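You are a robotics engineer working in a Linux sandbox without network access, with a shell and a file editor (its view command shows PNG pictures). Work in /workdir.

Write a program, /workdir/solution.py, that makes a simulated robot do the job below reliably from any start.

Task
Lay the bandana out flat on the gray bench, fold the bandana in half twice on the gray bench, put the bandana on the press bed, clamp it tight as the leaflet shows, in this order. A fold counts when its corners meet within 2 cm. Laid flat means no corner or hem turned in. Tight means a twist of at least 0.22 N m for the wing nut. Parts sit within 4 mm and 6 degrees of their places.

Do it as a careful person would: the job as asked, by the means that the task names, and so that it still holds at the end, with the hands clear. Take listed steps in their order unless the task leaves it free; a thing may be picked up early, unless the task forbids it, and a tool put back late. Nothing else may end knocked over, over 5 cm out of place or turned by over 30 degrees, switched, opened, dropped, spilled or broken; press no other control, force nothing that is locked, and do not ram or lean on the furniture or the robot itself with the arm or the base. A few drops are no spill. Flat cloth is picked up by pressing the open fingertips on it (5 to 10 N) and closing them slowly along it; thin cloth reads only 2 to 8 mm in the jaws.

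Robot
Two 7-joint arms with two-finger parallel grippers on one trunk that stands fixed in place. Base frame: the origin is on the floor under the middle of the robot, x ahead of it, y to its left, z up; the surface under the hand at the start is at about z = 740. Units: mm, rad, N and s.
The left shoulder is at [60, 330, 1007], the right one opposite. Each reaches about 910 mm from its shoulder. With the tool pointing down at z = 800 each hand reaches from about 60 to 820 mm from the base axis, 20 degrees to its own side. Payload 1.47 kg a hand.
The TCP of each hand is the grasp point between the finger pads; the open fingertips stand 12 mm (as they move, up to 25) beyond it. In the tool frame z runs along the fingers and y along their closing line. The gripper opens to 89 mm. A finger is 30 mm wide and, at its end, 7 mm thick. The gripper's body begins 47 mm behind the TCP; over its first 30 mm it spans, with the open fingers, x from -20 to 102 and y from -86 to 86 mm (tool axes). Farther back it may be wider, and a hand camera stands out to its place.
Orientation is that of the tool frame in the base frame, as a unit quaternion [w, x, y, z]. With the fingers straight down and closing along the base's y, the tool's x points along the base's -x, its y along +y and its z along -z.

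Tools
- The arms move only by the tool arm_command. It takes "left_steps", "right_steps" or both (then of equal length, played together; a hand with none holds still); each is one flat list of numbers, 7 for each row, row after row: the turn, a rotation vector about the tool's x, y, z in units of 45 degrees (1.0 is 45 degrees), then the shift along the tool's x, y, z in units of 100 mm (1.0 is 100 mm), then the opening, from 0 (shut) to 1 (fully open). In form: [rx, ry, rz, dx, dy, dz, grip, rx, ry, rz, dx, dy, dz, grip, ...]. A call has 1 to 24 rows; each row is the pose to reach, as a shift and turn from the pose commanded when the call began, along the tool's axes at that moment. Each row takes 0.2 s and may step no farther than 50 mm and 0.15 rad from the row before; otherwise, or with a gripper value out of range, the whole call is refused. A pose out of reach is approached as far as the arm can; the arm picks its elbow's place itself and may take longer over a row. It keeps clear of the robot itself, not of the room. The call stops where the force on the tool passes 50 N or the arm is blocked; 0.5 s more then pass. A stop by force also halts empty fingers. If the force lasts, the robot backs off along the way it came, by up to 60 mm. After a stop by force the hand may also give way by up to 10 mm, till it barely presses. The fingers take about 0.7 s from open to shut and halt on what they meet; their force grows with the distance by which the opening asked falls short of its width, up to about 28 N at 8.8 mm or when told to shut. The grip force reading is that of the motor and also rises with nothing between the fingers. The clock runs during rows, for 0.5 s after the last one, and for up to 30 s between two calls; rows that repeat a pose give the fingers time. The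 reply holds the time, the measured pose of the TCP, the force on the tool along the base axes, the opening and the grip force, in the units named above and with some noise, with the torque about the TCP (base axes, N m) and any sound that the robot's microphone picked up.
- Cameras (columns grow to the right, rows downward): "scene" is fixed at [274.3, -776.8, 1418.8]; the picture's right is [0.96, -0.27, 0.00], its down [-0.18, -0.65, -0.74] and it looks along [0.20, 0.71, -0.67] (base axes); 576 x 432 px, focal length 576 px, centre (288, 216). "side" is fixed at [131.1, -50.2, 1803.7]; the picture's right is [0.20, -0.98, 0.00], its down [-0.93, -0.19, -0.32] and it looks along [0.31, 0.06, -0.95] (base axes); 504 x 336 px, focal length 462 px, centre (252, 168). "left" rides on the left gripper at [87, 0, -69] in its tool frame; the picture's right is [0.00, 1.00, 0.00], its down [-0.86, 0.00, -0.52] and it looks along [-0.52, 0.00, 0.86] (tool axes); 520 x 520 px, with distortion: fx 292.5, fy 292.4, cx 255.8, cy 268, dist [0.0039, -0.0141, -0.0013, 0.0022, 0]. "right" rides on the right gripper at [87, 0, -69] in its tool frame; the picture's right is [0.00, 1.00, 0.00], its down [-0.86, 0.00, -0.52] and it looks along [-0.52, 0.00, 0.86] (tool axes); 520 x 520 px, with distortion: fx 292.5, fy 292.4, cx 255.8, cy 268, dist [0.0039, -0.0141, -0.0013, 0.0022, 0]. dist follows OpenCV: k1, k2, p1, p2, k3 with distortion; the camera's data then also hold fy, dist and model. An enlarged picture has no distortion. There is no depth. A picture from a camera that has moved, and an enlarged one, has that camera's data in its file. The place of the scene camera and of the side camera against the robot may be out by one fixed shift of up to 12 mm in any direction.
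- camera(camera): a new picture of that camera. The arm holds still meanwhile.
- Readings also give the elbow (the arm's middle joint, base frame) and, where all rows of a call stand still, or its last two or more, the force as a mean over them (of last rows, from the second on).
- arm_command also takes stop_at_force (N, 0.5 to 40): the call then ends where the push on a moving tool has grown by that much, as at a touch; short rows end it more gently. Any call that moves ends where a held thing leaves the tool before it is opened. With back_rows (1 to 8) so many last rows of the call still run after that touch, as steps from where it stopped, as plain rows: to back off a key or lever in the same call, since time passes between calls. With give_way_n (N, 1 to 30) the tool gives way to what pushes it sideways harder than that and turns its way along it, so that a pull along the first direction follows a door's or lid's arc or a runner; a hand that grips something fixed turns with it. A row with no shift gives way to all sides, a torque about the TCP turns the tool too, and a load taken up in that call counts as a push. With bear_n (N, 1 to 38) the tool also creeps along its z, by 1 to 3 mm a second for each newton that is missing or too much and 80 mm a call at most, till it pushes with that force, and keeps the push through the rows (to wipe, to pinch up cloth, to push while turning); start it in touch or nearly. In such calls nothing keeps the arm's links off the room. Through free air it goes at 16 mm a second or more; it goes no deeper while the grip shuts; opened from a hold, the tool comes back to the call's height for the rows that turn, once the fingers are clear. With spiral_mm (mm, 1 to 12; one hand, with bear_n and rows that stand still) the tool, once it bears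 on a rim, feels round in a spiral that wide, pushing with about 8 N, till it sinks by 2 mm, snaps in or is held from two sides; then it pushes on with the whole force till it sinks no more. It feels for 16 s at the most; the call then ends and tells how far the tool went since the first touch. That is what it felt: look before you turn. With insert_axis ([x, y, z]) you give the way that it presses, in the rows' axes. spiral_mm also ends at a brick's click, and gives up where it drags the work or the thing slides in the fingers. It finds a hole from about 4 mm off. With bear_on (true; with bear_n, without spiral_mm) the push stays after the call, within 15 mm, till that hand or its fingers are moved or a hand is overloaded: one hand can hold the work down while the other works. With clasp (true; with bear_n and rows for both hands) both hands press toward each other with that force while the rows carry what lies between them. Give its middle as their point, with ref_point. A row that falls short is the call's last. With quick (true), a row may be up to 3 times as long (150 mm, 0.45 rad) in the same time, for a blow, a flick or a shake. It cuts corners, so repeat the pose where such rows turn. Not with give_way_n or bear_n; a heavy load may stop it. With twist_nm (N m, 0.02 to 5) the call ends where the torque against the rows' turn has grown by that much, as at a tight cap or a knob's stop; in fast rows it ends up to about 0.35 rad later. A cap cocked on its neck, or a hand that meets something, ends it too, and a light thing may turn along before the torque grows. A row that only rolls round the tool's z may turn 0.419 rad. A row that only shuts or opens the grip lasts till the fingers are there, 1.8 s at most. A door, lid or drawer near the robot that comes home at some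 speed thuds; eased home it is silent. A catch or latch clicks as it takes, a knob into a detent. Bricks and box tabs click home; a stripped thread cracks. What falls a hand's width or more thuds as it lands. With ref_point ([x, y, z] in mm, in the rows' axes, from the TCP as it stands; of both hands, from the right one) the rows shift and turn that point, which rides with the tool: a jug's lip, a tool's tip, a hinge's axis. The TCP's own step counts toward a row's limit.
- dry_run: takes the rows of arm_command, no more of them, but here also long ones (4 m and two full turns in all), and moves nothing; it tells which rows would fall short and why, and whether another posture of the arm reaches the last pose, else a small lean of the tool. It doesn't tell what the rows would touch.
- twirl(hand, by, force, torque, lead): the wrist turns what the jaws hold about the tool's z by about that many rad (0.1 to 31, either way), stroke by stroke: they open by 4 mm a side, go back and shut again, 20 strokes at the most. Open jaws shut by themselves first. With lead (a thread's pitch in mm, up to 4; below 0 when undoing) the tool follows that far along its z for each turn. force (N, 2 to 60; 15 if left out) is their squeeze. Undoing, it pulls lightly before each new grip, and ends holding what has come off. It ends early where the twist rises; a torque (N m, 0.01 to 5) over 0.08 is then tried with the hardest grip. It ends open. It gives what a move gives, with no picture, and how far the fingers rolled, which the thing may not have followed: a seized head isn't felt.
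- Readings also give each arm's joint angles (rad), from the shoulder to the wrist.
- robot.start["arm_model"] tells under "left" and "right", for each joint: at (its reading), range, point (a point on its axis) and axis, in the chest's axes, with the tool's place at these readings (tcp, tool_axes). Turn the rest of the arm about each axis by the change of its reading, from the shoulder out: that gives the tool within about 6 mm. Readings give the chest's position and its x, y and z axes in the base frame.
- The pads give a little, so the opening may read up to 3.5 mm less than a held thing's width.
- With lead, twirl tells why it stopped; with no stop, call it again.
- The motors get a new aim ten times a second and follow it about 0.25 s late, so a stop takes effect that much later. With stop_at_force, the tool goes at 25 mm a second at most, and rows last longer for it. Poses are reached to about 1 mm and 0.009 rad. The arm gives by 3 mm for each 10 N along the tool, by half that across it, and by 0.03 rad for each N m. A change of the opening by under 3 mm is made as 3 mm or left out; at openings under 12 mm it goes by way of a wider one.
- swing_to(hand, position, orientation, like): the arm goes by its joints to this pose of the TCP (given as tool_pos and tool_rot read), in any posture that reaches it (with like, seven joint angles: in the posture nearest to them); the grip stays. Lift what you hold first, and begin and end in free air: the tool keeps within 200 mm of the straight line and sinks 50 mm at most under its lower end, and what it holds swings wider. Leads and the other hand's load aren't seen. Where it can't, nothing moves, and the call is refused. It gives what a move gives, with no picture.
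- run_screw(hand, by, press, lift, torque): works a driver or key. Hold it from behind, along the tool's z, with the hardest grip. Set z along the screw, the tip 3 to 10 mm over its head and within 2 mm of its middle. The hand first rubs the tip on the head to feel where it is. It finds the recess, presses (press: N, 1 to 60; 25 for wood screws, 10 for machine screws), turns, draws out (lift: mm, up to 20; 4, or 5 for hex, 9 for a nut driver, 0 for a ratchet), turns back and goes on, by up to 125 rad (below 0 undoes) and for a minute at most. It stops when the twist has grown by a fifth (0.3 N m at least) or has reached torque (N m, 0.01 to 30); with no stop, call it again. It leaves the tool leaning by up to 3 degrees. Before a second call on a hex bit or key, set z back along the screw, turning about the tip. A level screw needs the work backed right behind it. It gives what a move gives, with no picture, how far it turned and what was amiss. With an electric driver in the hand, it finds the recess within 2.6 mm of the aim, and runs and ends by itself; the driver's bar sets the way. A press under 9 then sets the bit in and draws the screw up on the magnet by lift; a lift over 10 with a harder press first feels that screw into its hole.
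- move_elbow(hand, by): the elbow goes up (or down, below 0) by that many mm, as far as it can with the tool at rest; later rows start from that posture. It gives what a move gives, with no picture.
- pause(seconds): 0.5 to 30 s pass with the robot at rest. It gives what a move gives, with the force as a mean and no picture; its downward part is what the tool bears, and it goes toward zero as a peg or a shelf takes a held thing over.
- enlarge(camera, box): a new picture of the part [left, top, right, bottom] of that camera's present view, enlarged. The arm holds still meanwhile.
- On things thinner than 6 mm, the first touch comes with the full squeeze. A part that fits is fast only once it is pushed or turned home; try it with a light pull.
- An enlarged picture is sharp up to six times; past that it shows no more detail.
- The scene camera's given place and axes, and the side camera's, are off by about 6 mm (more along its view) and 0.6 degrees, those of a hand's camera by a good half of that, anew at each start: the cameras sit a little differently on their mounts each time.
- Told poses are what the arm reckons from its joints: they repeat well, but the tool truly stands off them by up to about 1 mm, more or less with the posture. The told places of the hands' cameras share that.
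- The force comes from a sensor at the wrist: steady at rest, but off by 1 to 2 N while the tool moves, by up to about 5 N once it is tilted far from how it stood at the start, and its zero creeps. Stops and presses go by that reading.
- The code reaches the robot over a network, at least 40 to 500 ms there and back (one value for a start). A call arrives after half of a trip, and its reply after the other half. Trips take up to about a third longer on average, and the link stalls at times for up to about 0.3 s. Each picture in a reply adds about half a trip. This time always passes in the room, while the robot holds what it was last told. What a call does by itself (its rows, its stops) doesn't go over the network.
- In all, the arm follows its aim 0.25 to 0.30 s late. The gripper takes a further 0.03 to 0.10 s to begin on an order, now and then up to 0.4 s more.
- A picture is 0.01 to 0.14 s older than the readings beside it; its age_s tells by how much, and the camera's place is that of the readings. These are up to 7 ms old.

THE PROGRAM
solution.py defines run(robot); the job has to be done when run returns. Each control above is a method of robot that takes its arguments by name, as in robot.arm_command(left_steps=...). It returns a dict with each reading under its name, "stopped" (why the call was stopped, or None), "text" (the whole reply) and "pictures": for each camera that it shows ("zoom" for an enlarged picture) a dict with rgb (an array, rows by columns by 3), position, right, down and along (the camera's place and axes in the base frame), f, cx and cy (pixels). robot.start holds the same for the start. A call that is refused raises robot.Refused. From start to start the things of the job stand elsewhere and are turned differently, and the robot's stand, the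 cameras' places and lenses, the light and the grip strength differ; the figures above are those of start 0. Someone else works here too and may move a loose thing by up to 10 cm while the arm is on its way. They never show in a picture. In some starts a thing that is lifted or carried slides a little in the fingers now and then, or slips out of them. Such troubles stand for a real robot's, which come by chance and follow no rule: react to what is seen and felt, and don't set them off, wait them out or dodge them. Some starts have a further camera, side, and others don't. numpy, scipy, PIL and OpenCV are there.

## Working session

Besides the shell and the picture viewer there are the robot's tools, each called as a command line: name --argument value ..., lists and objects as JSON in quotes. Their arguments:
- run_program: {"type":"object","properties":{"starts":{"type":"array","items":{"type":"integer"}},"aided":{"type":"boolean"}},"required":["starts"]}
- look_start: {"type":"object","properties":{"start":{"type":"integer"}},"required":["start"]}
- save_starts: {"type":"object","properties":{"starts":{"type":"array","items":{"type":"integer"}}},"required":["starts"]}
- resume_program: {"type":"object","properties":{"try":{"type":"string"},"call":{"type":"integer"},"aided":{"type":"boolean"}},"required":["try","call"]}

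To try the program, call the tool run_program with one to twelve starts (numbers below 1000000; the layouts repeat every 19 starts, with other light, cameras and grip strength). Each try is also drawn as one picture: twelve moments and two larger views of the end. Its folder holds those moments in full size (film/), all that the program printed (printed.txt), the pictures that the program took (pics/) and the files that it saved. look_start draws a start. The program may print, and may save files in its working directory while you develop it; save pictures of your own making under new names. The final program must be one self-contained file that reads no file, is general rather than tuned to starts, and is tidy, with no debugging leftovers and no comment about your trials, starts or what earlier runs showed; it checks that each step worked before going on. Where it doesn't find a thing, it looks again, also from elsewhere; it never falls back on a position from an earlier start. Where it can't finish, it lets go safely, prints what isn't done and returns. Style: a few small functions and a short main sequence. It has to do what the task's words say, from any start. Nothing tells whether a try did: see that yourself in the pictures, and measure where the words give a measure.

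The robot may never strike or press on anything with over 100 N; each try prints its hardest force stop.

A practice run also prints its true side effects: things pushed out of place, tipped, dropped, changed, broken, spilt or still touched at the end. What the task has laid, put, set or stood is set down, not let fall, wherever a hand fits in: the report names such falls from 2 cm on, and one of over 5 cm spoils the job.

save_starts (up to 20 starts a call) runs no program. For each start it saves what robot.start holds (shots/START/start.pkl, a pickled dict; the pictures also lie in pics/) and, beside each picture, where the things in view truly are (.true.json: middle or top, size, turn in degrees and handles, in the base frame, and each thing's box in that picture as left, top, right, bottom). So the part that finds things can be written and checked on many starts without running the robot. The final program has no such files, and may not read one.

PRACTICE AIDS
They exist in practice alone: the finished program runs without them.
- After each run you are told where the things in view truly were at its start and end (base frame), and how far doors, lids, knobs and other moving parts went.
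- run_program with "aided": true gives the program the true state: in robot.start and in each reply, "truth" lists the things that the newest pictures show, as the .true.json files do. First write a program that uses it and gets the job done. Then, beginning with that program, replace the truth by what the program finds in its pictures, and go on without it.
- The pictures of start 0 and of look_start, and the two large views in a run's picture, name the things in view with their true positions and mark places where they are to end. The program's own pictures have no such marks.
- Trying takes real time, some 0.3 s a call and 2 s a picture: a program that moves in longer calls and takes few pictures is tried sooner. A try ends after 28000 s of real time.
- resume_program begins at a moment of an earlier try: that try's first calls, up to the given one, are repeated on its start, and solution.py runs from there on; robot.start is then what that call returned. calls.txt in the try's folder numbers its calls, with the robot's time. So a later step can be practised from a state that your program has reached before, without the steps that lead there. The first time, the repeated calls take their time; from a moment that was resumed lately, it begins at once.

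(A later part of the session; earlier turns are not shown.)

```bash
cd /workdir; wc -l src/*.py; cat mk.sh; cat src/a_base.py
```

```text
  339 src/a_base.py
  604 src/c_cloth.py
   71 src/d_see.py
  476 src/e_parts.py
   29 src/f_main.py
   79 src/z_debug.py
 1598 total
cd /workdir; cat src/*.py ${1:-e.py} > solution.py; python3 -m py_compile solution.py && date
import cv2
import numpy as np
from scipy.spatial.transform import Rotation

BENCH, BED, STUD_TOP = 740.0, 756.0, 825.0
CLOTH, STUDS_APART, PITCH = 330.0, 280.0, 1.25
TIP = 25.0                      # shut fingertips beyond the TCP
WIDE = 89.0
ROUNDS = 40                     # how often the cloth may be taken up to get it flat
HANDS = ('left', 'right')
SIDE = {'left': 1, 'right': -1}
LENS = np.array([87.0, 0.0, -69.0 - TIP])


class Trouble(Exception):
    """A step did not work out."""


class Missing(Exception):
    """The job cannot go on."""


def persist(step, *args, tries=3):
    """Runs a step, and again after a trouble."""
    for _ in range(tries):
        try:
            return step(*args)
        except Trouble as trouble:
            print('Setback:', trouble)
            log('TROUBLE', trouble)
            reason = trouble
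    raise Missing(reason)


# ---------------------------------------------------------------- geometry

def norm(v):
    return float(np.linalg.norm(v))


def unit(v):
    return np.asarray(v, float) / max(norm(v), 1e-9)


def heading(v):
    return float(np.degrees(np.arctan2(v[1], v[0])))


def way(deg):
    return np.array([np.cos(np.radians(deg)), np.sin(np.radians(deg))])


def nearest(angle, ref, period=180):
    return ref + (angle - ref + period / 2) % period - period / 2


def pose(xy, z, yaw, grip, tilt=0.0, roll=0.0):
    """Place of the shut fingertips. Yaw 0 has the camera toward the robot, tilt below 0 raises it."""
    return np.array([xy[0], xy[1], z, yaw, tilt, roll, grip], float)


def axes(p):
    return Rotation.from_euler('ZYX', [p[3], -p[4], p[5]], degrees=True).as_matrix() @ np.diag([-1.0, 1.0, -1.0])


def but(p, dz=0.0, **values):
    p = np.array(p, float)
    for name, value in values.items():
        p[{'xy': slice(0, 2), 'xyz': slice(0, 3), 'z': 2, 'yaw': 3, 'tilt': 4, 'roll': 5, 'grip': 6}[name]] = value
    p[2] += dz
    return p


def view_pose(xy, height, yaw, grip=WIDE, tilt=-13.0):
    """The pose whose camera stands that high over a point of the bench."""
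    p = pose(xy, BENCH + height, yaw, grip, tilt)
    p[:3] -= axes(p) @ LENS
    return p


def rise(opening):
    """How far open fingertips stand back from shut ones."""
    return float(np.interp(opening, [0, 24, 44, 60, 76, 89], [0, 0.5, 2.5, 5, 9, 13]))


# ---------------------------------------------------------------- the arms

class Chain:
    """Kinematics of one arm."""

    def __init__(self, model, chest):
        self.at, self.range = np.array(model['at']), np.array(model['range'])
        self.points, self.tcp = np.array(model['point']) + chest, np.array(model['tcp']) + chest
        self.axes = np.array([unit(a) for a in model['axis']])
        self.tool = Rotation.from_matrix(np.array(model['tool_axes']).T).as_matrix()
        self.tcp, self.shoulder = self.tcp + TIP * self.tool[:, 2], self.points[0]

    def forward(self, q):
        rot, shift, points, axs = np.eye(3), np.zeros(3), [], []
        for axis, point, angle in zip(self.axes, self.points, q - self.at):
            points.append(rot @ point + shift)
            axs.append(rot @ axis)
            step = cv2.Rodrigues(axis * angle)[0]
            shift, rot = shift + rot @ (point - step @ point), rot @ step
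        return rot @ self.tcp + shift, rot @ self.tool, np.array(points), np.array(axs)

    def posture(self, p):
        """Joint angles with the elbow up for a pose, or None."""
        goal, weight = axes(p), np.array([1, 1, 0.05, 1, 1, 1, 1])
        q = np.array([np.radians(heading(p[:3] - 250 * goal[:, 2] - self.points[0])) * self.axes[0][2], 0.3, 0, 2, 0, 0.85, 0])
        _, rot, _, axs = self.forward(q)
        q[6] = cv2.Rodrigues(goal @ rot.T)[0].ravel() @ axs[6]
        for _ in range(30):
            pos, rot, points, axs = self.forward(q)
            error = np.r_[(p[:3] - pos) / 300, cv2.Rodrigues(goal @ rot.T)[0].ravel()]
            if norm(error) < 2e-3:
                return q
            jac = np.vstack([np.cross(axs, pos - points).T / 300, axs.T]) * weight
            dq = weight * (jac.T @ np.linalg.solve(jac @ jac.T + 1e-3 * np.eye(6), error))
            q = q + dq * min(1, 0.5 / abs(dq).max())
            q[6] = nearest(q[6], 0, 2 * np.pi)
            q[:6] = np.clip(q[:6], self.range[:6, 0] + 0.05, self.range[:6, 1] - 0.05)
        return None

    def stretch(self, p):
        """Distance from the shoulder to the wrist."""
        along = axes(p)[:, 2]
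        arm = p[:3] - (247 + TIP) * along - self.shoulder
        return norm(arm - 76 * unit(arm - (arm @ along) * along))

    def leaning(self, p):
        """The pose, leant just enough to come within reach."""
        out = heading(p[:3] - self.shoulder) - p[3]
        sign = 1 if self.stretch(p) > 400 else -1
        for lean in range(0, 48, 2):
            leant = p + sign * lean * np.r_[0, 0, 0, 0, way(out), 0]
            if 158 < self.stretch(leant) < 632:
                break
        return leant

    def body(self, p):
        """Balls that cover the arm and the hand, as middles and radii."""
        q = self.posture(p)
        if q is None:
            raise Trouble('a pose is out of reach')
        points, rot = self.forward(q)[2], axes(p)
        links = [(points[3], points[4], 55), (points[4], points[6], 50), (points[6], p[:3] - 110 * rot[:, 2], 55),
                 (p[:3] - 110 * rot[:, 2], p[:3] - 20 * rot[:, 2], 35), (p[:3] - 130 * rot[:, 2], p[:3] + rot @ (LENS + [10, 0, -10]), 30)]
        return np.array([np.r_[a + (b - a) * k, radius] for a, b, radius in links for k in np.linspace(0, 1, 6)])


class Arms:
    """Moves the hands through poses and keeps their readings."""

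    def __init__(self, robot):
        self.robot = robot
        chest = np.array(robot.start['chest position'])
        self.chain = {h: Chain(robot.start['arm_model'][h], chest) for h in HANDS}
        self.at = {h: pose((0, 0), 0, 180 * SIDE[h], WIDE) for h in HANDS}
        self.rot, self.width, self.force, self.torque = {}, {}, {}, {}
        self.lens_shift = {h: np.zeros(3) for h in HANDS}
        self.take(robot.start)

    def take(self, reply):
        """Notes a reply. Rows count from the pose commanded, so a reading close to it corrects it only in part."""
        for h in HANDS:
            w, x, y, z = reply[h + '_tool_rot']
            rot = Rotation.from_quat([x, y, z, w]).as_matrix()
            yaw, pitch, roll = Rotation.from_matrix(rot @ np.diag([-1.0, 1.0, -1.0])).as_euler('ZYX', degrees=True)
            told = but(self.at[h], xyz=reply[h + '_tool_pos'] + TIP * rot[:, 2], yaw=nearest(yaw, self.at[h][3], 360), tilt=-pitch, roll=roll)
            close = abs(told - self.at[h]).max() < 1.6 and not reply.get('stopped')
            self.at[h] = but(told + 0.7 * close * (self.at[h] - told), z=told[2])
            self.rot[h], self.width[h] = axes(self.at[h]), reply[h + '_width']
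            self.force[h], self.torque[h] = np.array(reply[h + '_wrist_force']), np.array(reply[h + '_torque'])
        self.reply = reply
        return reply

    def row(self, h, p):
        turn = Rotation.from_matrix(self.rot[h].T @ axes(p)).as_rotvec() / (np.pi / 4)
        shift = self.rot[h].T @ (p[:3] - TIP * axes(p)[:, 2] - self.at[h][:3]) + [0, 0, TIP]
        return [*map(float, turn), *map(float, shift / 100), float(np.clip(p[6] / WIDE, 0, 1))]

    def divided(self, legs, step, turn):
        """Straight legs, each a dict of poses by hand, cut into rows."""
        now, rows = {h: self.at[h] for leg in legs for h in leg}, []
        for leg in legs:
            goal = {**now, **leg}
            count = int(np.ceil(max(1, *(max(norm((goal[h] - p)[:3]) / step, abs(goal[h] - p)[3:6].sum() / turn) for h, p in now.items()))))
            rows += [{h: but(p + (goal[h] - p) * i / count, grip=goal[h][6]) for h, p in now.items()} for i in range(1, count + 1)]
            now = goal
        return rows

    def play(self, rows, **options):
        """Runs rows; tells whether they all ran."""
        rows = self.divided(rows, *np.array([45.5, 8.0]) * (3 if 'quick' in options else 1))
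        while rows:
            count = next((i for i, row in enumerate(rows[:24]) if any(abs(p[3] - self.at[h][3]) > 165 for h, p in row.items())), 24)
            part, rows = rows[:count], rows[count:]
            steps = {h + '_steps': [v for row in part for v in self.row(h, row[h])] for h in part[0]}
            reply = self.robot.arm_command(**steps, **options)
            for h, p in part[-1].items():
                self.at[h] = p.copy()
            self.take(reply)
            if reply['stopped']:
                return False
            if 'bear_n' not in options and any(norm(self.at[h][:3] - p[:3]) > 25 or abs(self.at[h][3] - p[3]) > 12 for h, p in part[-1].items()):
                raise Trouble('a hand fell short of its goal')
        return True

    def travel(self, *legs, step=38.0, turn=6.5, **options):
        """Moves along straight legs, leaning the hands where they would not reach."""
        return self.play([{h: self.chain[h].leaning(p) for h, p in row.items()} for row in self.divided(legs, step, turn)], **options)

    def go(self, h, *poses, **options):
        return self.travel(*({h: p} for p in poses), **options)

    def touch(self, h, depth, force=3.0, step=2.0):
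        """Goes down till the hand, or what it holds, meets something; tells whether it did."""
        return not self.go(h, but(self.at[h], dz=-depth), step=step, stop_at_force=force)

    def grip(self, h, *openings):
        self.play([{h: but(self.at[h], grip=opening)} for opening in openings])

    def twist(self, h, stages, **options):
        """Runs stages of (degrees clockwise about the hand's own axis, degrees a row, sinking, opening); tells whether they all ran."""
        rows, angle, depth = [], 0.0, 0.0
        for degrees, step, sinking, opening in stages:
            count, depth = int(np.ceil(abs(degrees) / step)) or 1, depth + sinking
            rows += [[0, 0, (angle + degrees * k / count) / 45, 0, 0, depth / 100, opening / WIDE] for k in range(1, count + 1)]
            angle += degrees
        self.at[h] = but(self.at[h], yaw=self.at[h][3] - (min(r[2] for r in rows) + max(r[2] for r in rows)) * 22.5, grip=stages[-1][3])
        return not self.take(self.robot.arm_command(**{h + '_steps': [float(v) for row in rows for v in row]}, **options))['stopped']

    def swing(self, h, p):
        """Goes by the joints to a pose, in the posture with the elbow up."""
        x, y, z, w = map(float, Rotation.from_matrix(axes(p)).as_quat())
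        like = self.chain[h].posture(p)
        if like is None:
            raise Trouble('a pose is out of reach')
        try:
            reply = self.robot.swing_to(hand=h, position=list(map(float, p[:3] - TIP * axes(p)[:, 2])), orientation=[w, x, y, z], like=list(map(float, like)))
        except self.robot.Refused:
            return self.go(h, but(p, grip=self.at[h][6]))
        self.at[h] = but(p, grip=self.at[h][6])
        return not self.take(reply)['stopped']

    def straighten(self):
        """Rows let the elbows wander; this brings them back up where a hand stands high."""
        for h in HANDS:
            if self.at[h][2] > (890 if self.chain[h].stretch(self.at[h]) < 500 else 950) and abs(self.reply[h + '_joint angles'][2]) > 0.6:
                self.swing(h, self.at[h])

    def gap(self, poses):
        """Clearance between the two arms in these poses."""
        a, b = (self.chain[h].body(self.chain[h].leaning(poses.get(h, self.at[h]))) for h in HANDS)
        return (np.linalg.norm(a[:, None, :3] - b[None, :, :3], axis=2) - a[:, None, 3] - b[None, :, 3]).min()

    def yaw_range(self, h, xy):
        middle = heading(np.asarray(xy)[:2] - self.chain[h].points[0][:2]) + 180 * SIDE[h]
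        return middle - 160, middle + 160

    def picture(self, h, box=(0, 0, 520, 520)):
        picture = Picture(self.robot.enlarge(camera=h, box=[int(v) for v in box])['pictures']['zoom'])
        picture.place += self.rot[h] @ self.lens_shift[h]
        return picture

    def close_up(self, h, points, margin=6):
        """An enlarged picture that takes in these points."""
        seen = (np.asarray(points) - self.at[h][:3]) @ self.rot[h] - LENS
        pixels = 292 * np.c_[seen[:, 1], seen @ [-0.856, 0, -0.517]] / (seen @ [-0.517, 0, 0.856])[:, None] + [256, 268]
        half = np.clip(np.ptp(pixels, axis=0).max() / 2 + margin, 44, 260)
        middle = np.clip((pixels.min(0) + pixels.max(0)) / 2, half, 520 - half)
        return self.picture(h, np.r_[middle - half, middle + half])


# ---------------------------------------------------------------- pictures

class Picture:
    """A picture with its camera's place."""

    def __init__(self, data):
        self.rgb, self.place = data['rgb'], np.array(data['position'], float)
        self.rot = np.array([data['right'], data['down'], data['along']], float)
        self.lens = np.array([[data['f'], 0, data['cx'] - 0.5], [0, data['f'], data['cy'] - 0.5], [0, 0, 1]])

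    def pixel(self, points):
        seen = (np.asarray(points) - self.place) @ (self.lens @ self.rot).T
        return seen[..., :2] / seen[..., 2:]

    def ray(self, pixel):
        return unit(np.linalg.solve(self.lens @ self.rot, [pixel[0], pixel[1], 1.0]))

    def on_level(self, pixel, z):
        ray = self.ray(pixel)
        return (self.place + ray * (z - self.place[2]) / ray[2])[:2]


class Plan:
    """A picture redrawn to scale on a level plane; columns run along x, rows along y."""

    def __init__(self, picture, middle, half, z=BENCH, scale=1.0):
        self.picture, self.z, self.scale = picture, z, scale
        self.origin = np.asarray(middle, float)[:2] - half
        size = np.int32(np.ones(2) * half * 2 * scale)
        warp = picture.lens @ picture.rot @ np.c_[np.eye(3)[:, :2] / scale, np.r_[self.origin, z] - picture.place]
        flags = cv2.INTER_CUBIC | cv2.WARP_INVERSE_MAP
        self.rgb = cv2.warpPerspective(picture.rgb, warp, tuple(size), flags=flags).astype(np.float32)
        self.seen = cv2.warpPerspective(np.ones(picture.rgb.shape[:2], np.uint8), warp, tuple(size), flags=cv2.WARP_INVERSE_MAP) > 0
        smooth = cv2.GaussianBlur(self.rgb, (0, 0), 1.0) + 3
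        self.warmth, self.light = np.log(smooth[..., 0] / smooth[..., 2]), smooth.mean(axis=2)
        self.grid = self.xy(np.stack(np.meshgrid(np.arange(size[0]), np.arange(size[1])), axis=-1))

    def xy(self, pixels):
        return np.asarray(pixels, float) / self.scale + self.origin

    def index(self, xy):
        cols, rows = np.int32(np.round((np.asarray(xy)[..., :2] - self.origin) * self.scale)).T
        return np.clip(rows, 0, self.seen.shape[0] - 1), np.clip(cols, 0, self.seen.shape[1] - 1)

    def outlines(self, mask):
        found = cv2.findContours(mask.astype(np.uint8), cv2.RETR_EXTERNAL, cv2.CHAIN_APPROX_NONE)[0]
        return sorted((self.xy(c[:, 0]) for c in found), key=area, reverse=True)

    def fill(self, outline):
        return cv2.fillPoly(np.zeros(self.seen.shape, np.uint8), [np.int32(np.round((outline - self.origin) * self.scale))], 1) > 0


def area(outline):
    return cv2.contourArea(np.float32(outline))


def morph(mask, kind, size):
    return cv2.morphologyEx(mask.astype(np.uint8), kind, cv2.getStructuringElement(cv2.MORPH_ELLIPSE, (size, size))) > 0


def box_of(outline):
    """Middle, length, width and heading of the smallest box round an outline."""
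    middle, (a, b), angle = cv2.minAreaRect(np.float32(outline))
    return np.array(middle), max(a, b), min(a, b), angle if a >= b else angle + 90
```

```bash
cd /workdir; cat src/c_cloth.py
```

```text
# ---------------------------------------------------------------- seeing the cloth

def find_press(arms):
    """Looks for the blue bed; returns about where its two studs are."""
    for spot in ((480, -235), (440, -50), (400, -450)):
        arms.go('right', view_pose(spot, 490, -180))
        plan = Plan(arms.picture('right'), spot, 420, BED)
        lit = plan.seen & (plan.light > 0.3 * np.percentile(plan.light[plan.seen], 80))
        blue = morph(lit & (plan.warmth < np.median(plan.warmth[lit]) - 0.25), cv2.MORPH_OPEN, 5)
        for outline in plan.outlines(blue) + plan.outlines(morph(blue, cv2.MORPH_CLOSE, 45)):
            middle, length, width, angle = box_of(outline)
            if abs(length - 320) < 25 and abs(width - 230) < 25:
                return [middle + s * STUDS_APART / 2 * way(nearest(angle, 0)) for s in (-1, 1)]
    raise Trouble('the press is not to be seen')


def cloth_mask(plan, region, bench):
    """What is warmer and lighter than the bare bench in a region, or glares, which bleaches it."""
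    red = cv2.GaussianBlur(plan.rgb[..., 0], (0, 0), 1.2)
    red = red / np.percentile(red[plan.seen], 99.5)
    bare = region & plan.seen & (red < 0.94) & (abs(plan.warmth - bench) < 0.05)
    lighter = np.log(plan.light / np.median(plan.light[bare]))
    warm = (plan.warmth - np.median(plan.warmth[bare]) + 0.17 * np.maximum(lighter, -0.2) > 0.062) & (lighter > -0.6)
    return morph(plan.seen & (warm | (red > 0.965)), cv2.MORPH_OPEN, 3)


def patch_of(plan, mask, region):
    """The outline of the large patch that has most of itself in a region."""
    large = [o for o in plan.outlines(mask) if area(o) > 4000 and (plan.fill(o) & region).any()]
    if not large:
        raise Trouble('the bandana is not to be seen')
    return max(large, key=lambda o: (plan.fill(o) & region).sum())


class Yard:
    """The free part of the bench beside the press, where the cloth is worked."""

    def __init__(self, arms, press):
        self.arms, self.press = arms, press
        self.middle = np.array([np.clip(press[0] - 15, 430, 510), press[1] + 310])
        self.taken, self.held, self.rounds = None, [press], iter(range(ROUNDS))

    def rest(self, h):
        return pose(self.middle + [-40, 310 * SIDE[h]], 960, 270 * SIDE[h], WIDE)

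    def has_room(self, h, p):
        """Whether the hand reaches a pose upright and keeps off the press's studs."""
        studs = (np.array([[x, 0, 0] for x in (-140, 140)]) + np.r_[self.press - p[:2], 0]) @ axes(p)
        return abs(self.arms.chain[h].leaning(p)[4:6]).max() < 7 and not ((abs(studs[:, 0] - 42) < 82) & (abs(studs[:, 1]) < 85)).any()

    def survey(self, plan, others, light):
        """Notes what else is cloth-coloured, and how far the free bench goes toward the robot and away from it."""
        self.taken = morph(morph(others, cv2.MORPH_CLOSE, 15), cv2.MORPH_DILATE, 9)
        strip, x = abs(plan.grid[:, 0, 1] - self.middle[1]) < 170, plan.grid[0, :, 0]
        free = ((plan.light[strip] > 0.5 * light).mean(axis=0) > 0.5) & (self.taken[strip].sum(axis=0) < 10)
        self.edge = max(x[~free & (x < self.middle[0] - 150)], default=x[0])
        self.near = max(self.edge + 10, 240)
        reach = next(far for far in range(700, 500, -5) if self.has_room('left', pose([far - 18, self.middle[1] - 140], BENCH, 180, 44)))
        self.far = min([*x[~free & (x > self.middle[0] + 150)] - 4, self.near + 440, reach])
        log('free', self.edge, self.near, self.far, self.press)

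    def look(self):
        """The cloth as the left camera sees it from above; failing that, from farther left or right."""
        for aside in (0, -120, 120):
            self.arms.travel({'left': view_pose(self.middle + [0, aside], 520, 180), 'right': self.rest('right')})
            self.arms.straighten()
            try:
                return self.outline(Plan(self.arms.picture('left'), self.middle, 320))
            except Trouble as trouble:
                reason = trouble
        raise Missing(reason)

    def outline(self, plan):
        inner = (abs(plan.grid - self.middle) < 185).all(axis=2) & plan.seen
        if self.taken is None:
            self.bench = np.percentile(plan.warmth[inner & (plan.rgb[..., 0] < 240)], 20)
            mask = cloth_mask(plan, inner, self.bench)
            self.survey(plan, mask & ~plan.fill(patch_of(plan, mask, inner)), np.median(plan.light[inner]))
        free = ~self.taken & (plan.grid[..., 0] > self.edge + 5) & (abs(plan.grid - self.middle) < [260, 200]).all(axis=2)
        rough = patch_of(plan, cloth_mask(plan, free, self.bench) & ~self.taken, inner)
        near = morph(plan.fill(rough), cv2.MORPH_DILATE, 13) & ~self.taken
        plan = Plan(self.arms.close_up('left', np.c_[rough, np.full(len(rough), BENCH)], 14), self.middle, 320)
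        return Sheet(patch_of(plan, cloth_mask(plan, free & ~near, self.bench) & near, inner), plan)

    def look_at_bed(self):
        middle = self.press + [-20, 100]
        self.arms.go('right', view_pose(middle, 450, -180))
        plan = Plan(self.arms.picture('right', (40, 0, 480, 440)), middle, 250, BED + 3)
        x, y = np.moveaxis(plan.grid - self.press, 2, 0)
        bench = plan.seen & (abs(x) < 170) & (y > 150)
        return Sheet(patch_of(plan, cloth_mask(plan, bench, np.percentile(plan.warmth[bench], 20)) & (x > -212) & (x < 175), y < 340), plan)

    def is_held(self, places):
        """Whether these are the places where the hands last let go."""
        return all(min(norm(place - xy) for xy in self.held) < 70 for place in places)

    def floor(self, xy):
        return BED if xy[1] < self.press[1] + 120 else BENCH


def even(outline):
    """An outline smoothed, anticlockwise, with a point every millimetre."""
    if cv2.contourArea(np.float32(outline), True) < 0:
        outline = outline[::-1]
    ring = np.mean([np.roll(outline, k, axis=0) for k in range(-2, 3)], axis=0)
    ring = np.vstack([ring, ring[:1]])
    run = np.r_[0, np.cumsum(np.linalg.norm(np.diff(ring, axis=0), axis=1))]
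    return np.stack([np.interp(np.arange(0, run[-1]), run, ring[:, k]) for k in (0, 1)], axis=1)


class Corner:
    """A pointed place of an outline, rated by how much it looks like one of the cloth's own corners."""

    def __init__(self, outline, i):
        arms = [outline[(i + s * np.arange(len(outline) // 2)) % len(outline)] for s in (1, -1)]
        self.edges = [unit(a[18:26].mean(0) - a[4:10].mean(0)) for a in arms]
        bases = [a[4:26].mean(0) for a in arms]
        self.angle = np.degrees(np.arccos(np.clip(self.edges[0] @ self.edges[1], -1, 1)))
        self.inward = unit(self.edges[0] + self.edges[1])
        self.xy, self.index = outline[i], i
        try:
            tip = bases[0] + self.edges[0] * np.linalg.solve(np.c_[self.edges[0], -self.edges[1]], bases[1] - bases[0])[0]
        except np.linalg.LinAlgError:
            tip = self.xy - 50 * self.inward
        self.blunt = norm(tip - self.xy) * np.sin(np.radians(self.angle / 2))
        self.straight = [straight_length(a) for a in arms]
        square = fade(abs(self.angle - 90), 7, 25) * fade(self.blunt, 2, 6) * (1 - 0.7 * fade(min(self.straight), 25, 80))
        self.score = max(square, 0.5 * fade(self.angle, 65, 100))


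def fade(value, full, none):
    return float(np.clip((none - value) / (none - full), 0, 1))


def straight_length(points):
    for n in range(15, len(points), 5):
        part = points[4:n] - points[4]
        along = unit(part[-1])
        if abs(part @ [along[1], -along[0]]).max() > 1.5 + 0.025 * n:
            return n - 5
    return len(points)


class Sheet:
    """An outline taken as a rectangle: where its straight edges would meet, and how far it stays behind them."""

    def __init__(self, outline, plan):
        self.outline = outline = even(outline)
        self.plan = plan
        self.middle, self.length, self.width, self.angle = box_of(outline)
        self.share = area(outline) / CLOTH ** 2
        along, across = way(self.angle) * self.length / 2, way(self.angle + 90) * self.width / 2
        box = self.middle + np.array([along + across, across - along, -along - across, along - across])
        self.corners = np.array([self.meeting(box[k], box[k - 1], box[k - 3]) for k in range(4)])
        self.tips = np.array([outline[np.linalg.norm(outline - c, axis=1).argmin()] for c in self.corners])
        self.short, self.flaws = np.linalg.norm(self.tips - self.corners, axis=1), square_misfit(self.tips)
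        edges = list(zip(self.corners, np.roll(self.corners, -1, axis=0)))
        self.sides = np.array([norm(b - a) for a, b in edges])
        self.wave = max(np.linalg.norm(outline - a - (b - a) * k, axis=1).min() for a, b in edges for k in np.linspace(0.15, 0.85, 15))
        log('SHEET box %.0f %.0f area %.3f' % (self.length, self.width, self.share), 'short', self.short.round(), 'sides', self.sides.round(), 'flaws', self.flaws.round(), 'wave %.0f' % self.wave)

    def meeting(self, tip, *others):
        frame = np.array([unit(other - tip) for other in others])
        local, lines = (self.outline - tip) @ frame.T, []
        for k in (0, 1):
            edge = local[(local[:, k] > 42) & (local[:, k] < 120) & (local[:, 1 - k] < 40)]
            lines.append(np.polyfit(edge[:, k], edge[:, 1 - k], 1) if len(edge) > 40 else np.zeros(2))
        return tip + np.linalg.lstsq([[-lines[0][0], 1], [1, -lines[1][0]]], [lines[0][1], lines[1][1]], rcond=None)[0] @ frame

    def is_flat(self, skew):
        return self.sides.min() > CLOTH - 12 and self.short.max() < 8 and self.flaws.max() < skew and self.wave < 13

    def is_oblong(self):
        return self.share > 0.64 and self.short.max() < 35 and self.wave < 25

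    def is_half(self, size):
        return -4 < self.length - size < 15 and -1 < self.width - size / 2 < 12

    def is_quarter(self, size, over, under, blunt):
        return self.length < size / 2 + over and self.width > size / 2 - under and self.short.max() < blunt

    def is_curled_up(self, k):
        """Whether a corner is turned in on top of the cloth, where it casts shade; one that is turned under casts none."""
        near = np.linalg.norm(self.plan.grid - self.tips[k], axis=2) < self.short[k] + 14
        light = self.plan.light[near & morph(self.plan.fill(self.outline), cv2.MORPH_ERODE, 9)]
        return 7 < self.short[k] < 30 and len(light) > 20 and np.percentile(light, 2) < 0.86 * np.percentile(light, 90)

    def flaw_at(self, xy):
        return self.flaws[np.linalg.norm(self.tips - xy, axis=1).argmin()] if self.share > 0.85 else 0.0

    def loose(self, held):
        """The two corners farthest from where the hands last held the cloth."""
        return sorted(range(4), key=lambda k: -min(norm(self.tips[k] - xy) for xy in held))[:2]

    def frame(self, direction):
        """The middles of the two edges that run this way, the left one first."""
        along = way(nearest(self.angle, direction, 90))
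        across = np.array([-along[1], along[0]])
        x, y = ((self.outline - self.middle) @ np.c_[along, across]).T
        ends, sides = x[abs(y) < 0.33 * np.ptp(y)], y[abs(x) < 35]
        middle = self.middle + along * (np.median(ends[ends > 0]) + np.median(ends[ends < 0])) / 2
        return middle + across * np.median(sides[sides > 0]), middle + across * np.median(sides[sides < 0])


def square_misfit(tips):
    """How far each of four points is from the corner of a full square that is fitted to the best three."""
    seen, model, fits = tips @ [1, 1j], (CLOTH + 3) / np.sqrt(2) * 1j ** np.arange(4), []
    for keep in ~np.eye(4, dtype=bool):
        a, b = model - model[keep].mean(), seen - seen[keep].mean()
        misfit = abs(a * np.exp(1j * np.angle(np.vdot(a[keep], b[keep]))) - b)
        fits.append((misfit[keep].sum(), misfit))
    return min(fits, key=lambda fit: fit[0])[1]


def corners_of(outline):
    ahead, back = np.roll(outline, -12, axis=0) - outline, outline - np.roll(outline, 12, axis=0)
    bend = np.degrees(np.arctan2(back[:, 0] * ahead[:, 1] - back[:, 1] * ahead[:, 0], (back * ahead).sum(1)))
    peak = np.max([np.roll(bend, k) for k in range(-12, 13)], axis=0)
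    return sorted((Corner(outline, i) for i in np.flatnonzero((bend == peak) & (bend > 42))), key=lambda c: -c.score)


# ---------------------------------------------------------------- handling the cloth

def yaws_along(arms, h, xy, direction):
    """The yaws along a direction that the wrist can take at a place."""
    low, high = arms.yaw_range(h, xy)
    return [y for y in nearest(direction, (low + high) / 2) + np.array([-180, 0, 180]) if low < y < high]


def pinch(arms, goals, centre, floor=BENCH):
    """Presses open fingertips on the cloth and shuts them along it; tells whether all these hands hold it."""
    arms.travel({h: but(p, z=floor + 110) for h, p in goals.items()}, {h: but(p, z=floor + 18) for h, p in goals.items()})
    for attempt in range(4):
        arms.travel({h: but(p, z=floor + 1) for h, p in goals.items()}, stop_at_force=8)
        arms.play([{h: but(arms.at[h], grip=p[6] * k) for h, p in goals.items()} for k in np.linspace(1, 0, 7)], bear_n=6 + attempt)
        log('PINCH', attempt, [(round(p[6]), arms.width[h], arms.at[h][4:6].round().tolist()) for h, p in goals.items()])
        goals = {h: but(p, xy=p[:2] + 6 * unit(centre - p[:2]), grip=min(p[6] + 8, 60)) for h, p in goals.items() if h not in holding(arms, goals)}
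        if not goals:
            return True
        arms.travel({h: but(arms.at[h], dz=15) for h in goals}, *3 * [{h: but(p, z=arms.at[h][2] + 15) for h, p in goals.items()}])
    return False


def holding(arms, hands):
    return [h for h in hands if arms.width[h] > 0.9]


def let_go(arms, hands, grip=30.0):
    opened = {h: but(arms.at[h], grip=grip) for h in hands}
    arms.travel(opened, opened, opened, {h: but(p, z=max(p[2], BENCH + 130)) for h, p in opened.items()})


def shake(arms, poses):
    arms.travel(*({h: but(p, xy=p[:2] + [dx, 0], dz=dz) for h, p in poses.items()} for dx, dz in ((45, 15), (-45, 0), (45, 15), (-45, 0), (0, 0))),
                step=130, turn=15, quick=True)


def trail(yard, h):
    """Hangs the cloth from the hand that holds it and lays it out lengthwise."""
    arms, mirror, yaw = yard.arms, np.array([1, SIDE[h]]), 135 * SIDE[h]
    start, end = yard.middle + mirror * [-140, 140], yard.middle + mirror * [135, -125]
    top = pose(start + mirror * [25, -25], BENCH + 440, yaw, 0)
    arms.go(h, but(arms.at[h], dz=60 if yard.floor(arms.at[h]) == BENCH else 330), top, step=45)
    shake(arms, {h: top})
    arms.go(h, top, but(top, xy=start, dz=-10), pose(start + mirror * [45, -45], BENCH + 365, yaw, 0), pose(end, BENCH + 8, yaw, 0), step=35)
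    let_go(arms, [h])


def drag_out(yard, sheet):
    """Draws a heap out by a point that sticks out of it."""
    arms = yard.arms
    for c in sorted(corners_of(sheet.outline), key=lambda c: -norm(c.xy - sheet.middle) - 20 * c.score):
        xy = c.xy + 24 * c.inward
        grips = [pose(xy, BENCH, y, 44) for y in yaws_along(arms, 'left', xy, heading(c.inward))]
< truncated lines 277-353 >
...ean * sign * way(p[3] + 90)[0]) for h, p in poses.items()}
    high = min(330, length + 20)
    arms.travel(at(0, high), at(0, high - 15), at(0, high - 30), at(20, high - 70), at(high - 110, 65), at(length - 27, 22, 0, 28), at(length - 45, 4, 0, 28), at(length - 45, 3), step=28)
    z = np.mean([arms.at[h][2] for h in HANDS]) - BENCH
    arms.play([at(length - 45 + 45 * k, z, 50 * k) for k in np.linspace(0, 1, 7)], bear_n=3)
    arms.travel({h: but(arms.at[h], dz=130) for h in HANDS})
    yard.held = [arms.at[h][:2] for h in HANDS]
    log('LAID', False, sign, round(span))


def stroke(yard, h, place, inward, yaw, openings, slope, force):
    """Rests the inner fingertip on the cloth and moves the outer one, which a slope over 0 puts lower, to it or away from it."""
    def at(opening, z):
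        z -= rise(opening) + opening / 2 * np.sin(np.radians(slope))
        return pose(place - inward * max(opening, 8) / 2, z, yaw, opening, 0, slope * np.sign(inward @ way(yaw + 90)))
    arms, floor = yard.arms, yard.floor(place)
    if arms.at[h][2] > BED + 40:
        arms.go(h, at(openings[0], floor + 110), at(openings[0], floor + 22))
    arms.go(h, at(openings[0], floor - 6), step=2.5, stop_at_force=3)
    z = arms.at[h][2] - at(openings[0], 0)[2]
    arms.play([{h: at(opening, z)} for opening in (openings[0], *openings, openings[-1])], bear_n=force)
    log('STROKE', h, 'touch %.1f' % z, arms.at[h], arms.width[h], arms.force[h])


def plough(yard, sheet, k):
    """Turns out a corner that is curled onto the cloth: one finger holds the cloth behind the flap, the other sweeps it over; tells whether there was room."""
    arms, depth = yard.arms, np.clip(2 * sheet.short[k] + 22, 55, 75)
    inward = unit(sum(unit(sheet.corners[k - s] - sheet.corners[k]) for s in (1, 3)))
    place = sheet.corners[k] + depth * inward
    for h in sorted(HANDS, key=lambda h: -SIDE[h] * (place[1] - yard.middle[1])):
        for yaw in sorted(yaws_along(arms, h, place, heading(inward) + 90), key=lambda y: abs(y - 180 * SIDE[h])):
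            if yard.has_room(h, pose(place - 20 * inward, BENCH, yaw, 0)):
                other = HANDS[h == 'left']
                arms.travel({other: yard.rest(other)})
                stroke(yard, h, place, inward, yaw, np.linspace(0, depth + 9, 12), -0.5, 4)
                arms.go(h, but(arms.at[h], dz=130))
                return True
    return False


def pairs_of(sheet, held):
    """Pairs of corners to lift the cloth by, each with how much the edge between them looks like a hem; the best first."""
    outline, corners, found = sheet.outline, corners_of(sheet.outline), []
    for a, b in ((a, b) for a in corners for b in corners if norm(a.xy - b.xy) > 215):
        length, along = norm(b.xy - a.xy), unit(b.xy - a.xy)
        edge = outline[np.arange(a.index, a.index + (b.index - a.index) % len(outline)) % len(outline)]
        bulge = np.percentile(abs((edge - a.xy) @ [along[1], -along[0]]), 85)
        hem = fade(bulge, 3, 40) * fade(length, CLOTH + 12, CLOTH + 60) * (1 - 0.6 * fade(length, CLOTH - 80, CLOTH - 15))
        score = hem * (0.6 + a.score + b.score) + 0.2 * fade(abs(length - CLOTH), 30, 150) * (0.5 + a.score + b.score) + 0.1 * abs(along[1])
        score *= 0.25 + fade(max(sheet.flaw_at(c.xy) for c in (a, b)), 8, 24)
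        apart = [min(norm(c.xy - xy) for xy in held) for c in (a, b)]
        found.append((score * (0.4 if max(apart) < 55 else 1.5 if min(apart) > 200 and sheet.share > 0.8 else 1), hem, a, b))
    return [pair[1:] for pair in sorted(found, key=lambda f: -f[0])]


def corner_grips(yard, sheet):
    """Poses for pinching the best pair of corners that is in reach; along a clear hem a hand may stay short of its corner."""
    for hem, a, b in pairs_of(sheet, yard.held):
        along = unit(b.xy - a.xy)
        for backs in [(0, 0), (45, 0), (0, 45), (80, 0), (0, 80)][:5 if hem > 0.4 else 1]:
            places, ridges = [], []
            for c, s, back in zip((a, b), (1, -1), backs):
                beside = back or hem > 0.2 and c.angle > 70
                places.append(c.xy + ((17 + back) * s * along + 28 * way(heading(along) + 90) if beside else 24 * c.inward))
                ridges.append(heading(along if beside or c.angle > 100 else c.inward))
            grips = grips_for(yard, places, ridges, sheet.outline.mean(0))
            if grips:
                return grips


def hem_grips(yard, sheet, repeats):
    """Poses for lifting a nearly flat cloth by a hem. Drawn away from the robot, its loose corners scrape over the bench's edge,
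    which turns them out; so a flawed corner is best left loose, or else held in the left hand, where the next hem leaves it loose."""
    flaws = np.clip(np.maximum(sheet.short / 4, sheet.flaws / 6.5) - 1.2, 0, 1) * [1.3 if k in sheet.loose(yard.held) else 0.7 for k in range(4)]
    options = []
    for a, b in ((k - 1, k) for k in range(4)):
        along = unit(sheet.corners[b] - sheet.corners[a])
        places = [sheet.corners[k] + s * (15 + sheet.short[k] / 2) * along + 28 * way(heading(along) + 90) for k, s in ((a, 1), (b, -1))]
        grips = grips_for(yard, places, 2 * [heading(along)], sheet.middle)
        if grips:
            left, right = (a, b) if norm(grips['left'][:2] - places[0]) < 1 else (b, a)
            cost = flaws[left] + 2 * flaws[right] if leads_away([grips[h][:2] for h in HANDS], sheet.middle) else 1.6 + 0.7 * flaws.sum() + 0.3 * abs(along[1])
            options.append((cost + 0.65 * (repeats + 1) * yard.is_held(places), grips))
    log('HEMS', flaws, [(round(c, 1), [np.int32(p[:2]).tolist() for p in g.values()]) for c, g in options])
    return min(options, key=lambda o: o[0])[1] if options else corner_grips(yard, sheet)


def lay_flat(yard):
    """Spreads the cloth by ever better corners till its outline is a full square; where that gains nothing, it starts anew."""
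    shares, repeats, ploughed = [], 0, False
    for count, _ in enumerate(yard.rounds):
        sheet = yard.look()
        corner_log('look', yard.arms.robot); log('FLAT', sheet.is_flat(np.interp(count, [6, 14], [13, 16])))
        if sheet.is_flat(np.interp(count, [6, 14], [13, 16])):
            return sheet
        curled = [k for k in range(4) if sheet.share > 0.93 and sheet.flaws[k] > 8 and sheet.is_curled_up(k)]
        if curled and not ploughed and any([plough(yard, sheet, k) for k in curled]):
            yard.how = 'P'; show_cloth(yard, sheet)
            ploughed = True
            continue
        shares.append(sheet.share)
        stuck = len(shares) > 3 and max(shares[-3:]) < min(max(shares[:-3]) + 0.02, 0.75) or len(shares) > 14
        heap = stuck or sheet.share < (0.24 if count else 0.3)
        grips = None if heap else hem_grips(yard, sheet, repeats) if sheet.is_oblong() else corner_grips(yard, sheet)
        yard.how = 'H' * bool(sheet.is_oblong()); show_cloth(yard, sheet, corners_of(sheet.outline), grips)
        ploughed = False
        if grips:
            repeats = (repeats + 1) * yard.is_held([p[:2] for p in grips.values()])
            spread(yard, grips, sheet.outline.mean(0))
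        else:
            shares = []
            drag_out(yard, sheet)
    raise Missing('the bandana does not lie flat')


def lay_folded(yard, span, direction, yaws, start, ahead, path):
    """Draws the doubled cloth, which hangs from both hands, out over the bench and lets go; the path holds way, height and lean."""
    def at(x, z, lean, grip=0.0):
        poses = side_by_side(start + x * ahead, span, direction, BENCH + z, yaws)
        return {h: but(p, grip=grip, roll=lean * np.sign(way(p[3] - 90) @ ahead)) for h, p in poses.items()}
    arms, (x, z, lean) = yard.arms, path[-1]
    arms.travel(at(120, path[0][1] + 10, 15), at(*path[0]), step=25)
    log('held', arms.width)
    if len(holding(arms, HANDS)) < 2:
        raise Trouble('the bandana slipped out of a hand')
    arms.travel(*(at(*point) for point in path[1:]), at(*path[-1]), step=26)
    arms.travel(*3 * [at(x, z, lean, 24)], at(x + 25, 65, lean - 5, 24), at(x + 25, 130, 0, 24), step=28)
    yard.held = [p[:2] for p in at(x, z, 0).values()]
    return yard.look()


def fold_once(yard, flat):
    """Lifts the cloth by its middle line, so that the halves hang together, and lays it down with the fold toward the press."""
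    arms, (near, far) = yard.arms, flat.frame(90)
    along = unit(far - near)
    grips = grips_for(yard, [near + 21 * along, far - 21 * along], 2 * [heading(along)], flat.middle, 48)
    show_cloth(yard, flat, (), grips)
    if not grips or not pinch(arms, grips, flat.middle) or max(arms.width.values()) > 5:
        raise Trouble('the bandana cannot be lifted for the first fold')
    line = grips['left'][:2] - grips['right'][:2]
    direction = nearest(heading(line), 90, 360)
    square = 180 * round(direction / 180)
    arms.travel({h: but(arms.at[h], z=BENCH + 190, grip=0) for h in HANDS}, step=25)
    sheet = lay_folded(yard, norm(line), square, {h: grips[h][3] + square - direction for h in HANDS}, yard.middle + [0, 165], way(-90),
                       [(0, 177, 25), (10, 162, 25), (100, 135, 25), (205, 50, 20), (248, 18, 15), (275, 9, 15)])
    corner_log('fold1', arms.robot); show_cloth(yard, sheet)
    if not sheet.is_half(flat.sides.mean()):
        raise Trouble('the first fold is not true')
    return sheet


def guide(hem, spine, opening, inset):
    """The left hand over the open edge of the doubled cloth, tilted so that its fingers take in both hems."""
    out = unit(hem - spine)
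    return pose(hem - out * inset, BENCH + 10 - rise(opening), nearest(heading(out), 270), opening, 20)


def pinch_fold(yard, sheet, size):
    """The right hand pinches the middle of the fold; a bite that is not just the two layers is smoothed out and taken anew."""
    arms = yard.arms
    for inset, opening, least in ((16, 52, 2.65), (11, 56, 2.65), (20, 52, 2.2)):
        hem, spine = np.array(sheet.frame(0)) - [2, 0]
        arms.travel({'left': but(guide(hem, spine, 64, -60), dz=150)})
        pinch(arms, {'right': pose(spine + inset * unit(hem - spine), BENCH, nearest(heading(hem - spine), -270), opening)}, hem)
        if least < arms.width['right'] < 6.3 and not forced(yard, inset):
            return hem, spine
        if holding(arms, ['right']):
            arms.play([{'right': but(arms.at['right'], grip=w)} for w in np.linspace(arms.width['right'], opening, 8)], bear_n=5)
        arms.go('right', but(arms.at['right'], dz=130))
        sheet = yard.look()
        corner_log('smoothed', arms.robot); show_cloth(yard, sheet)
        if not sheet.is_half(size):
            break
    raise Trouble('the bandana cannot be lifted for the second fold')


def fold_again(yard, sheet, size):
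    """The right hand lifts the middle of the fold, which raises a ridge of both layers between the left fingers; then as before."""
    arms, (hem, spine) = yard.arms, pinch_fold(yard, sheet, size)
    arms.go('left', but(guide(hem, spine, 64, 12), dz=60), guide(hem, spine, 64, 12), step=20)
    low = but(arms.at['right'], grip=0)
    arms.play([{'left': guide(hem, spine, 64 - 24 * k, 12 + 12 * k), 'right': but(low, dz=90 * k)} for k in np.linspace(0, 1, 12)])
    arms.play([{'left': guide(hem, spine, opening, 24)} for opening in (*np.linspace(40, 0, 6), 0)])
    log('RESULT', arms.width, arms.force['left'])
    if not 2.65 < arms.width['left'] < 7:
        raise Trouble('the hems cannot be gripped for the second fold')
    yaws, middle, span = {h: 270 * SIDE[h] for h in HANDS}, (hem + spine) / 2, norm(hem - spine) - 40
    arms.travel(side_by_side(middle, span, 90, BENCH + 110, yaws), side_by_side(middle, span, 90, BENCH + 160, yaws), step=25)
    arms.travel(side_by_side(middle, span + 40, 90, BENCH + 160, yaws), stop_at_force=1.5, step=3)
    log('SPAN', span, norm(arms.at['left'][:2] - arms.at['right'][:2]), arms.width)
    span = norm(arms.at['left'][:2] - arms.at['right'][:2]) - 3
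    gap = min(yard.edge - 175, 55)
    sheet = lay_folded(yard, span, 90, yaws, np.array([yard.edge, yard.press[1] + 255]), way(0),
                       [(-gap, 168, 30), (-gap, 120, 30), (5 - gap, 62, 30), (-8, 30, 30), (40, 20, 35), (150, 14, 35), (175, 10, 35)])
    corner_log('fold2', arms.robot); show_cloth(yard, sheet)
    if not sheet.is_quarter(size, 13, 1, 14):
        raise Trouble('the second fold is not true')
    return sheet


def tow(yard, sheet):
    """Takes the closed corner, where all four layers join, and tows the cloth to the middle of the bed, its nose high over the bed's edge."""
    arms, inward = yard.arms, way(nearest(sheet.angle + 45, 120, 90))
    nose = sheet.middle + inward * ((sheet.outline - sheet.middle) @ inward).min()
    bearing, end = heading(inward), yard.press + [15, -77]
    stroke(yard, 'right', nose + 34 * inward, inward, bearing - 270, np.linspace(42, 0, 12), 8, 5)
    arms.go('right', but(arms.at['right'], dz=14, roll=0, grip=0), step=5)
    log('BITE', arms.width['right'])
    if holding(arms, ['right']):
        start = arms.at['right'][:2]
        back, high = heading(start - end + 20 * inward), min(90, norm(end - start) / 3)
        arms.go('right', *(pose(start + (end - start) * k, BED + 14 + high * np.interp(k, [0, 0.25, 0.62, 1], [0, 1, 1, 0]),
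                                back + (bearing - back) * np.exp(-3 * k) - 270, 0) for k in np.linspace(0.05, 1, 20)), step=24)
        stroke(yard, 'right', end, way(back), arms.at['right'][3], np.linspace(arms.width['right'], 46, 9), 4, 3)
    arms.go('right', but(arms.at['right'], z=BED + 110))


def put_on_bed(yard, sheet, size):
    yard.arms.travel({'left': yard.rest('left')})
    for _ in range(5):
        tow(yard, sheet)
        sheet = yard.look_at_bed()
        corner_log('bed', yard.arms.robot); show_cloth(yard, sheet); log('OFFSET', sheet.middle - yard.press, sheet.angle)
        aside, short = sheet.middle - yard.press
        if not sheet.is_quarter(size, 15, 9, 24):
            break
        if abs(aside) < 35 and short < 22:
            return
    gather(yard, 'right', sheet)
    raise Trouble('the bandana did not come onto the bed in shape')


def let_down(yard):
    """Lowers what the hands hold of the cloth onto the bench, and opens them."""
    arms = yard.arms
    high = [h for h in holding(arms, HANDS) if arms.at[h][6] == 0 and arms.at[h][2] > BENCH + 40]
    if high:
        shift = [max(0, yard.edge + 250 - max(p[0] for p in arms.at.values())), 0]
        moved = {h: but(p, xy=p[:2] + shift, roll=0) for h, p in arms.at.items()}
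        arms.travel(moved)
        arms.travel({h: but(moved[h], z=BENCH + 15) for h in high}, stop_at_force=8)
    let_go(arms, HANDS)


def fold_bandana(yard):
    try:
        flat = lay_flat(yard)
        size = flat.sides.mean()
        put_on_bed(yard, fold_again(yard, fold_once(yard, flat), size), size)
    except Trouble:
        let_down(yard)
        raise
```

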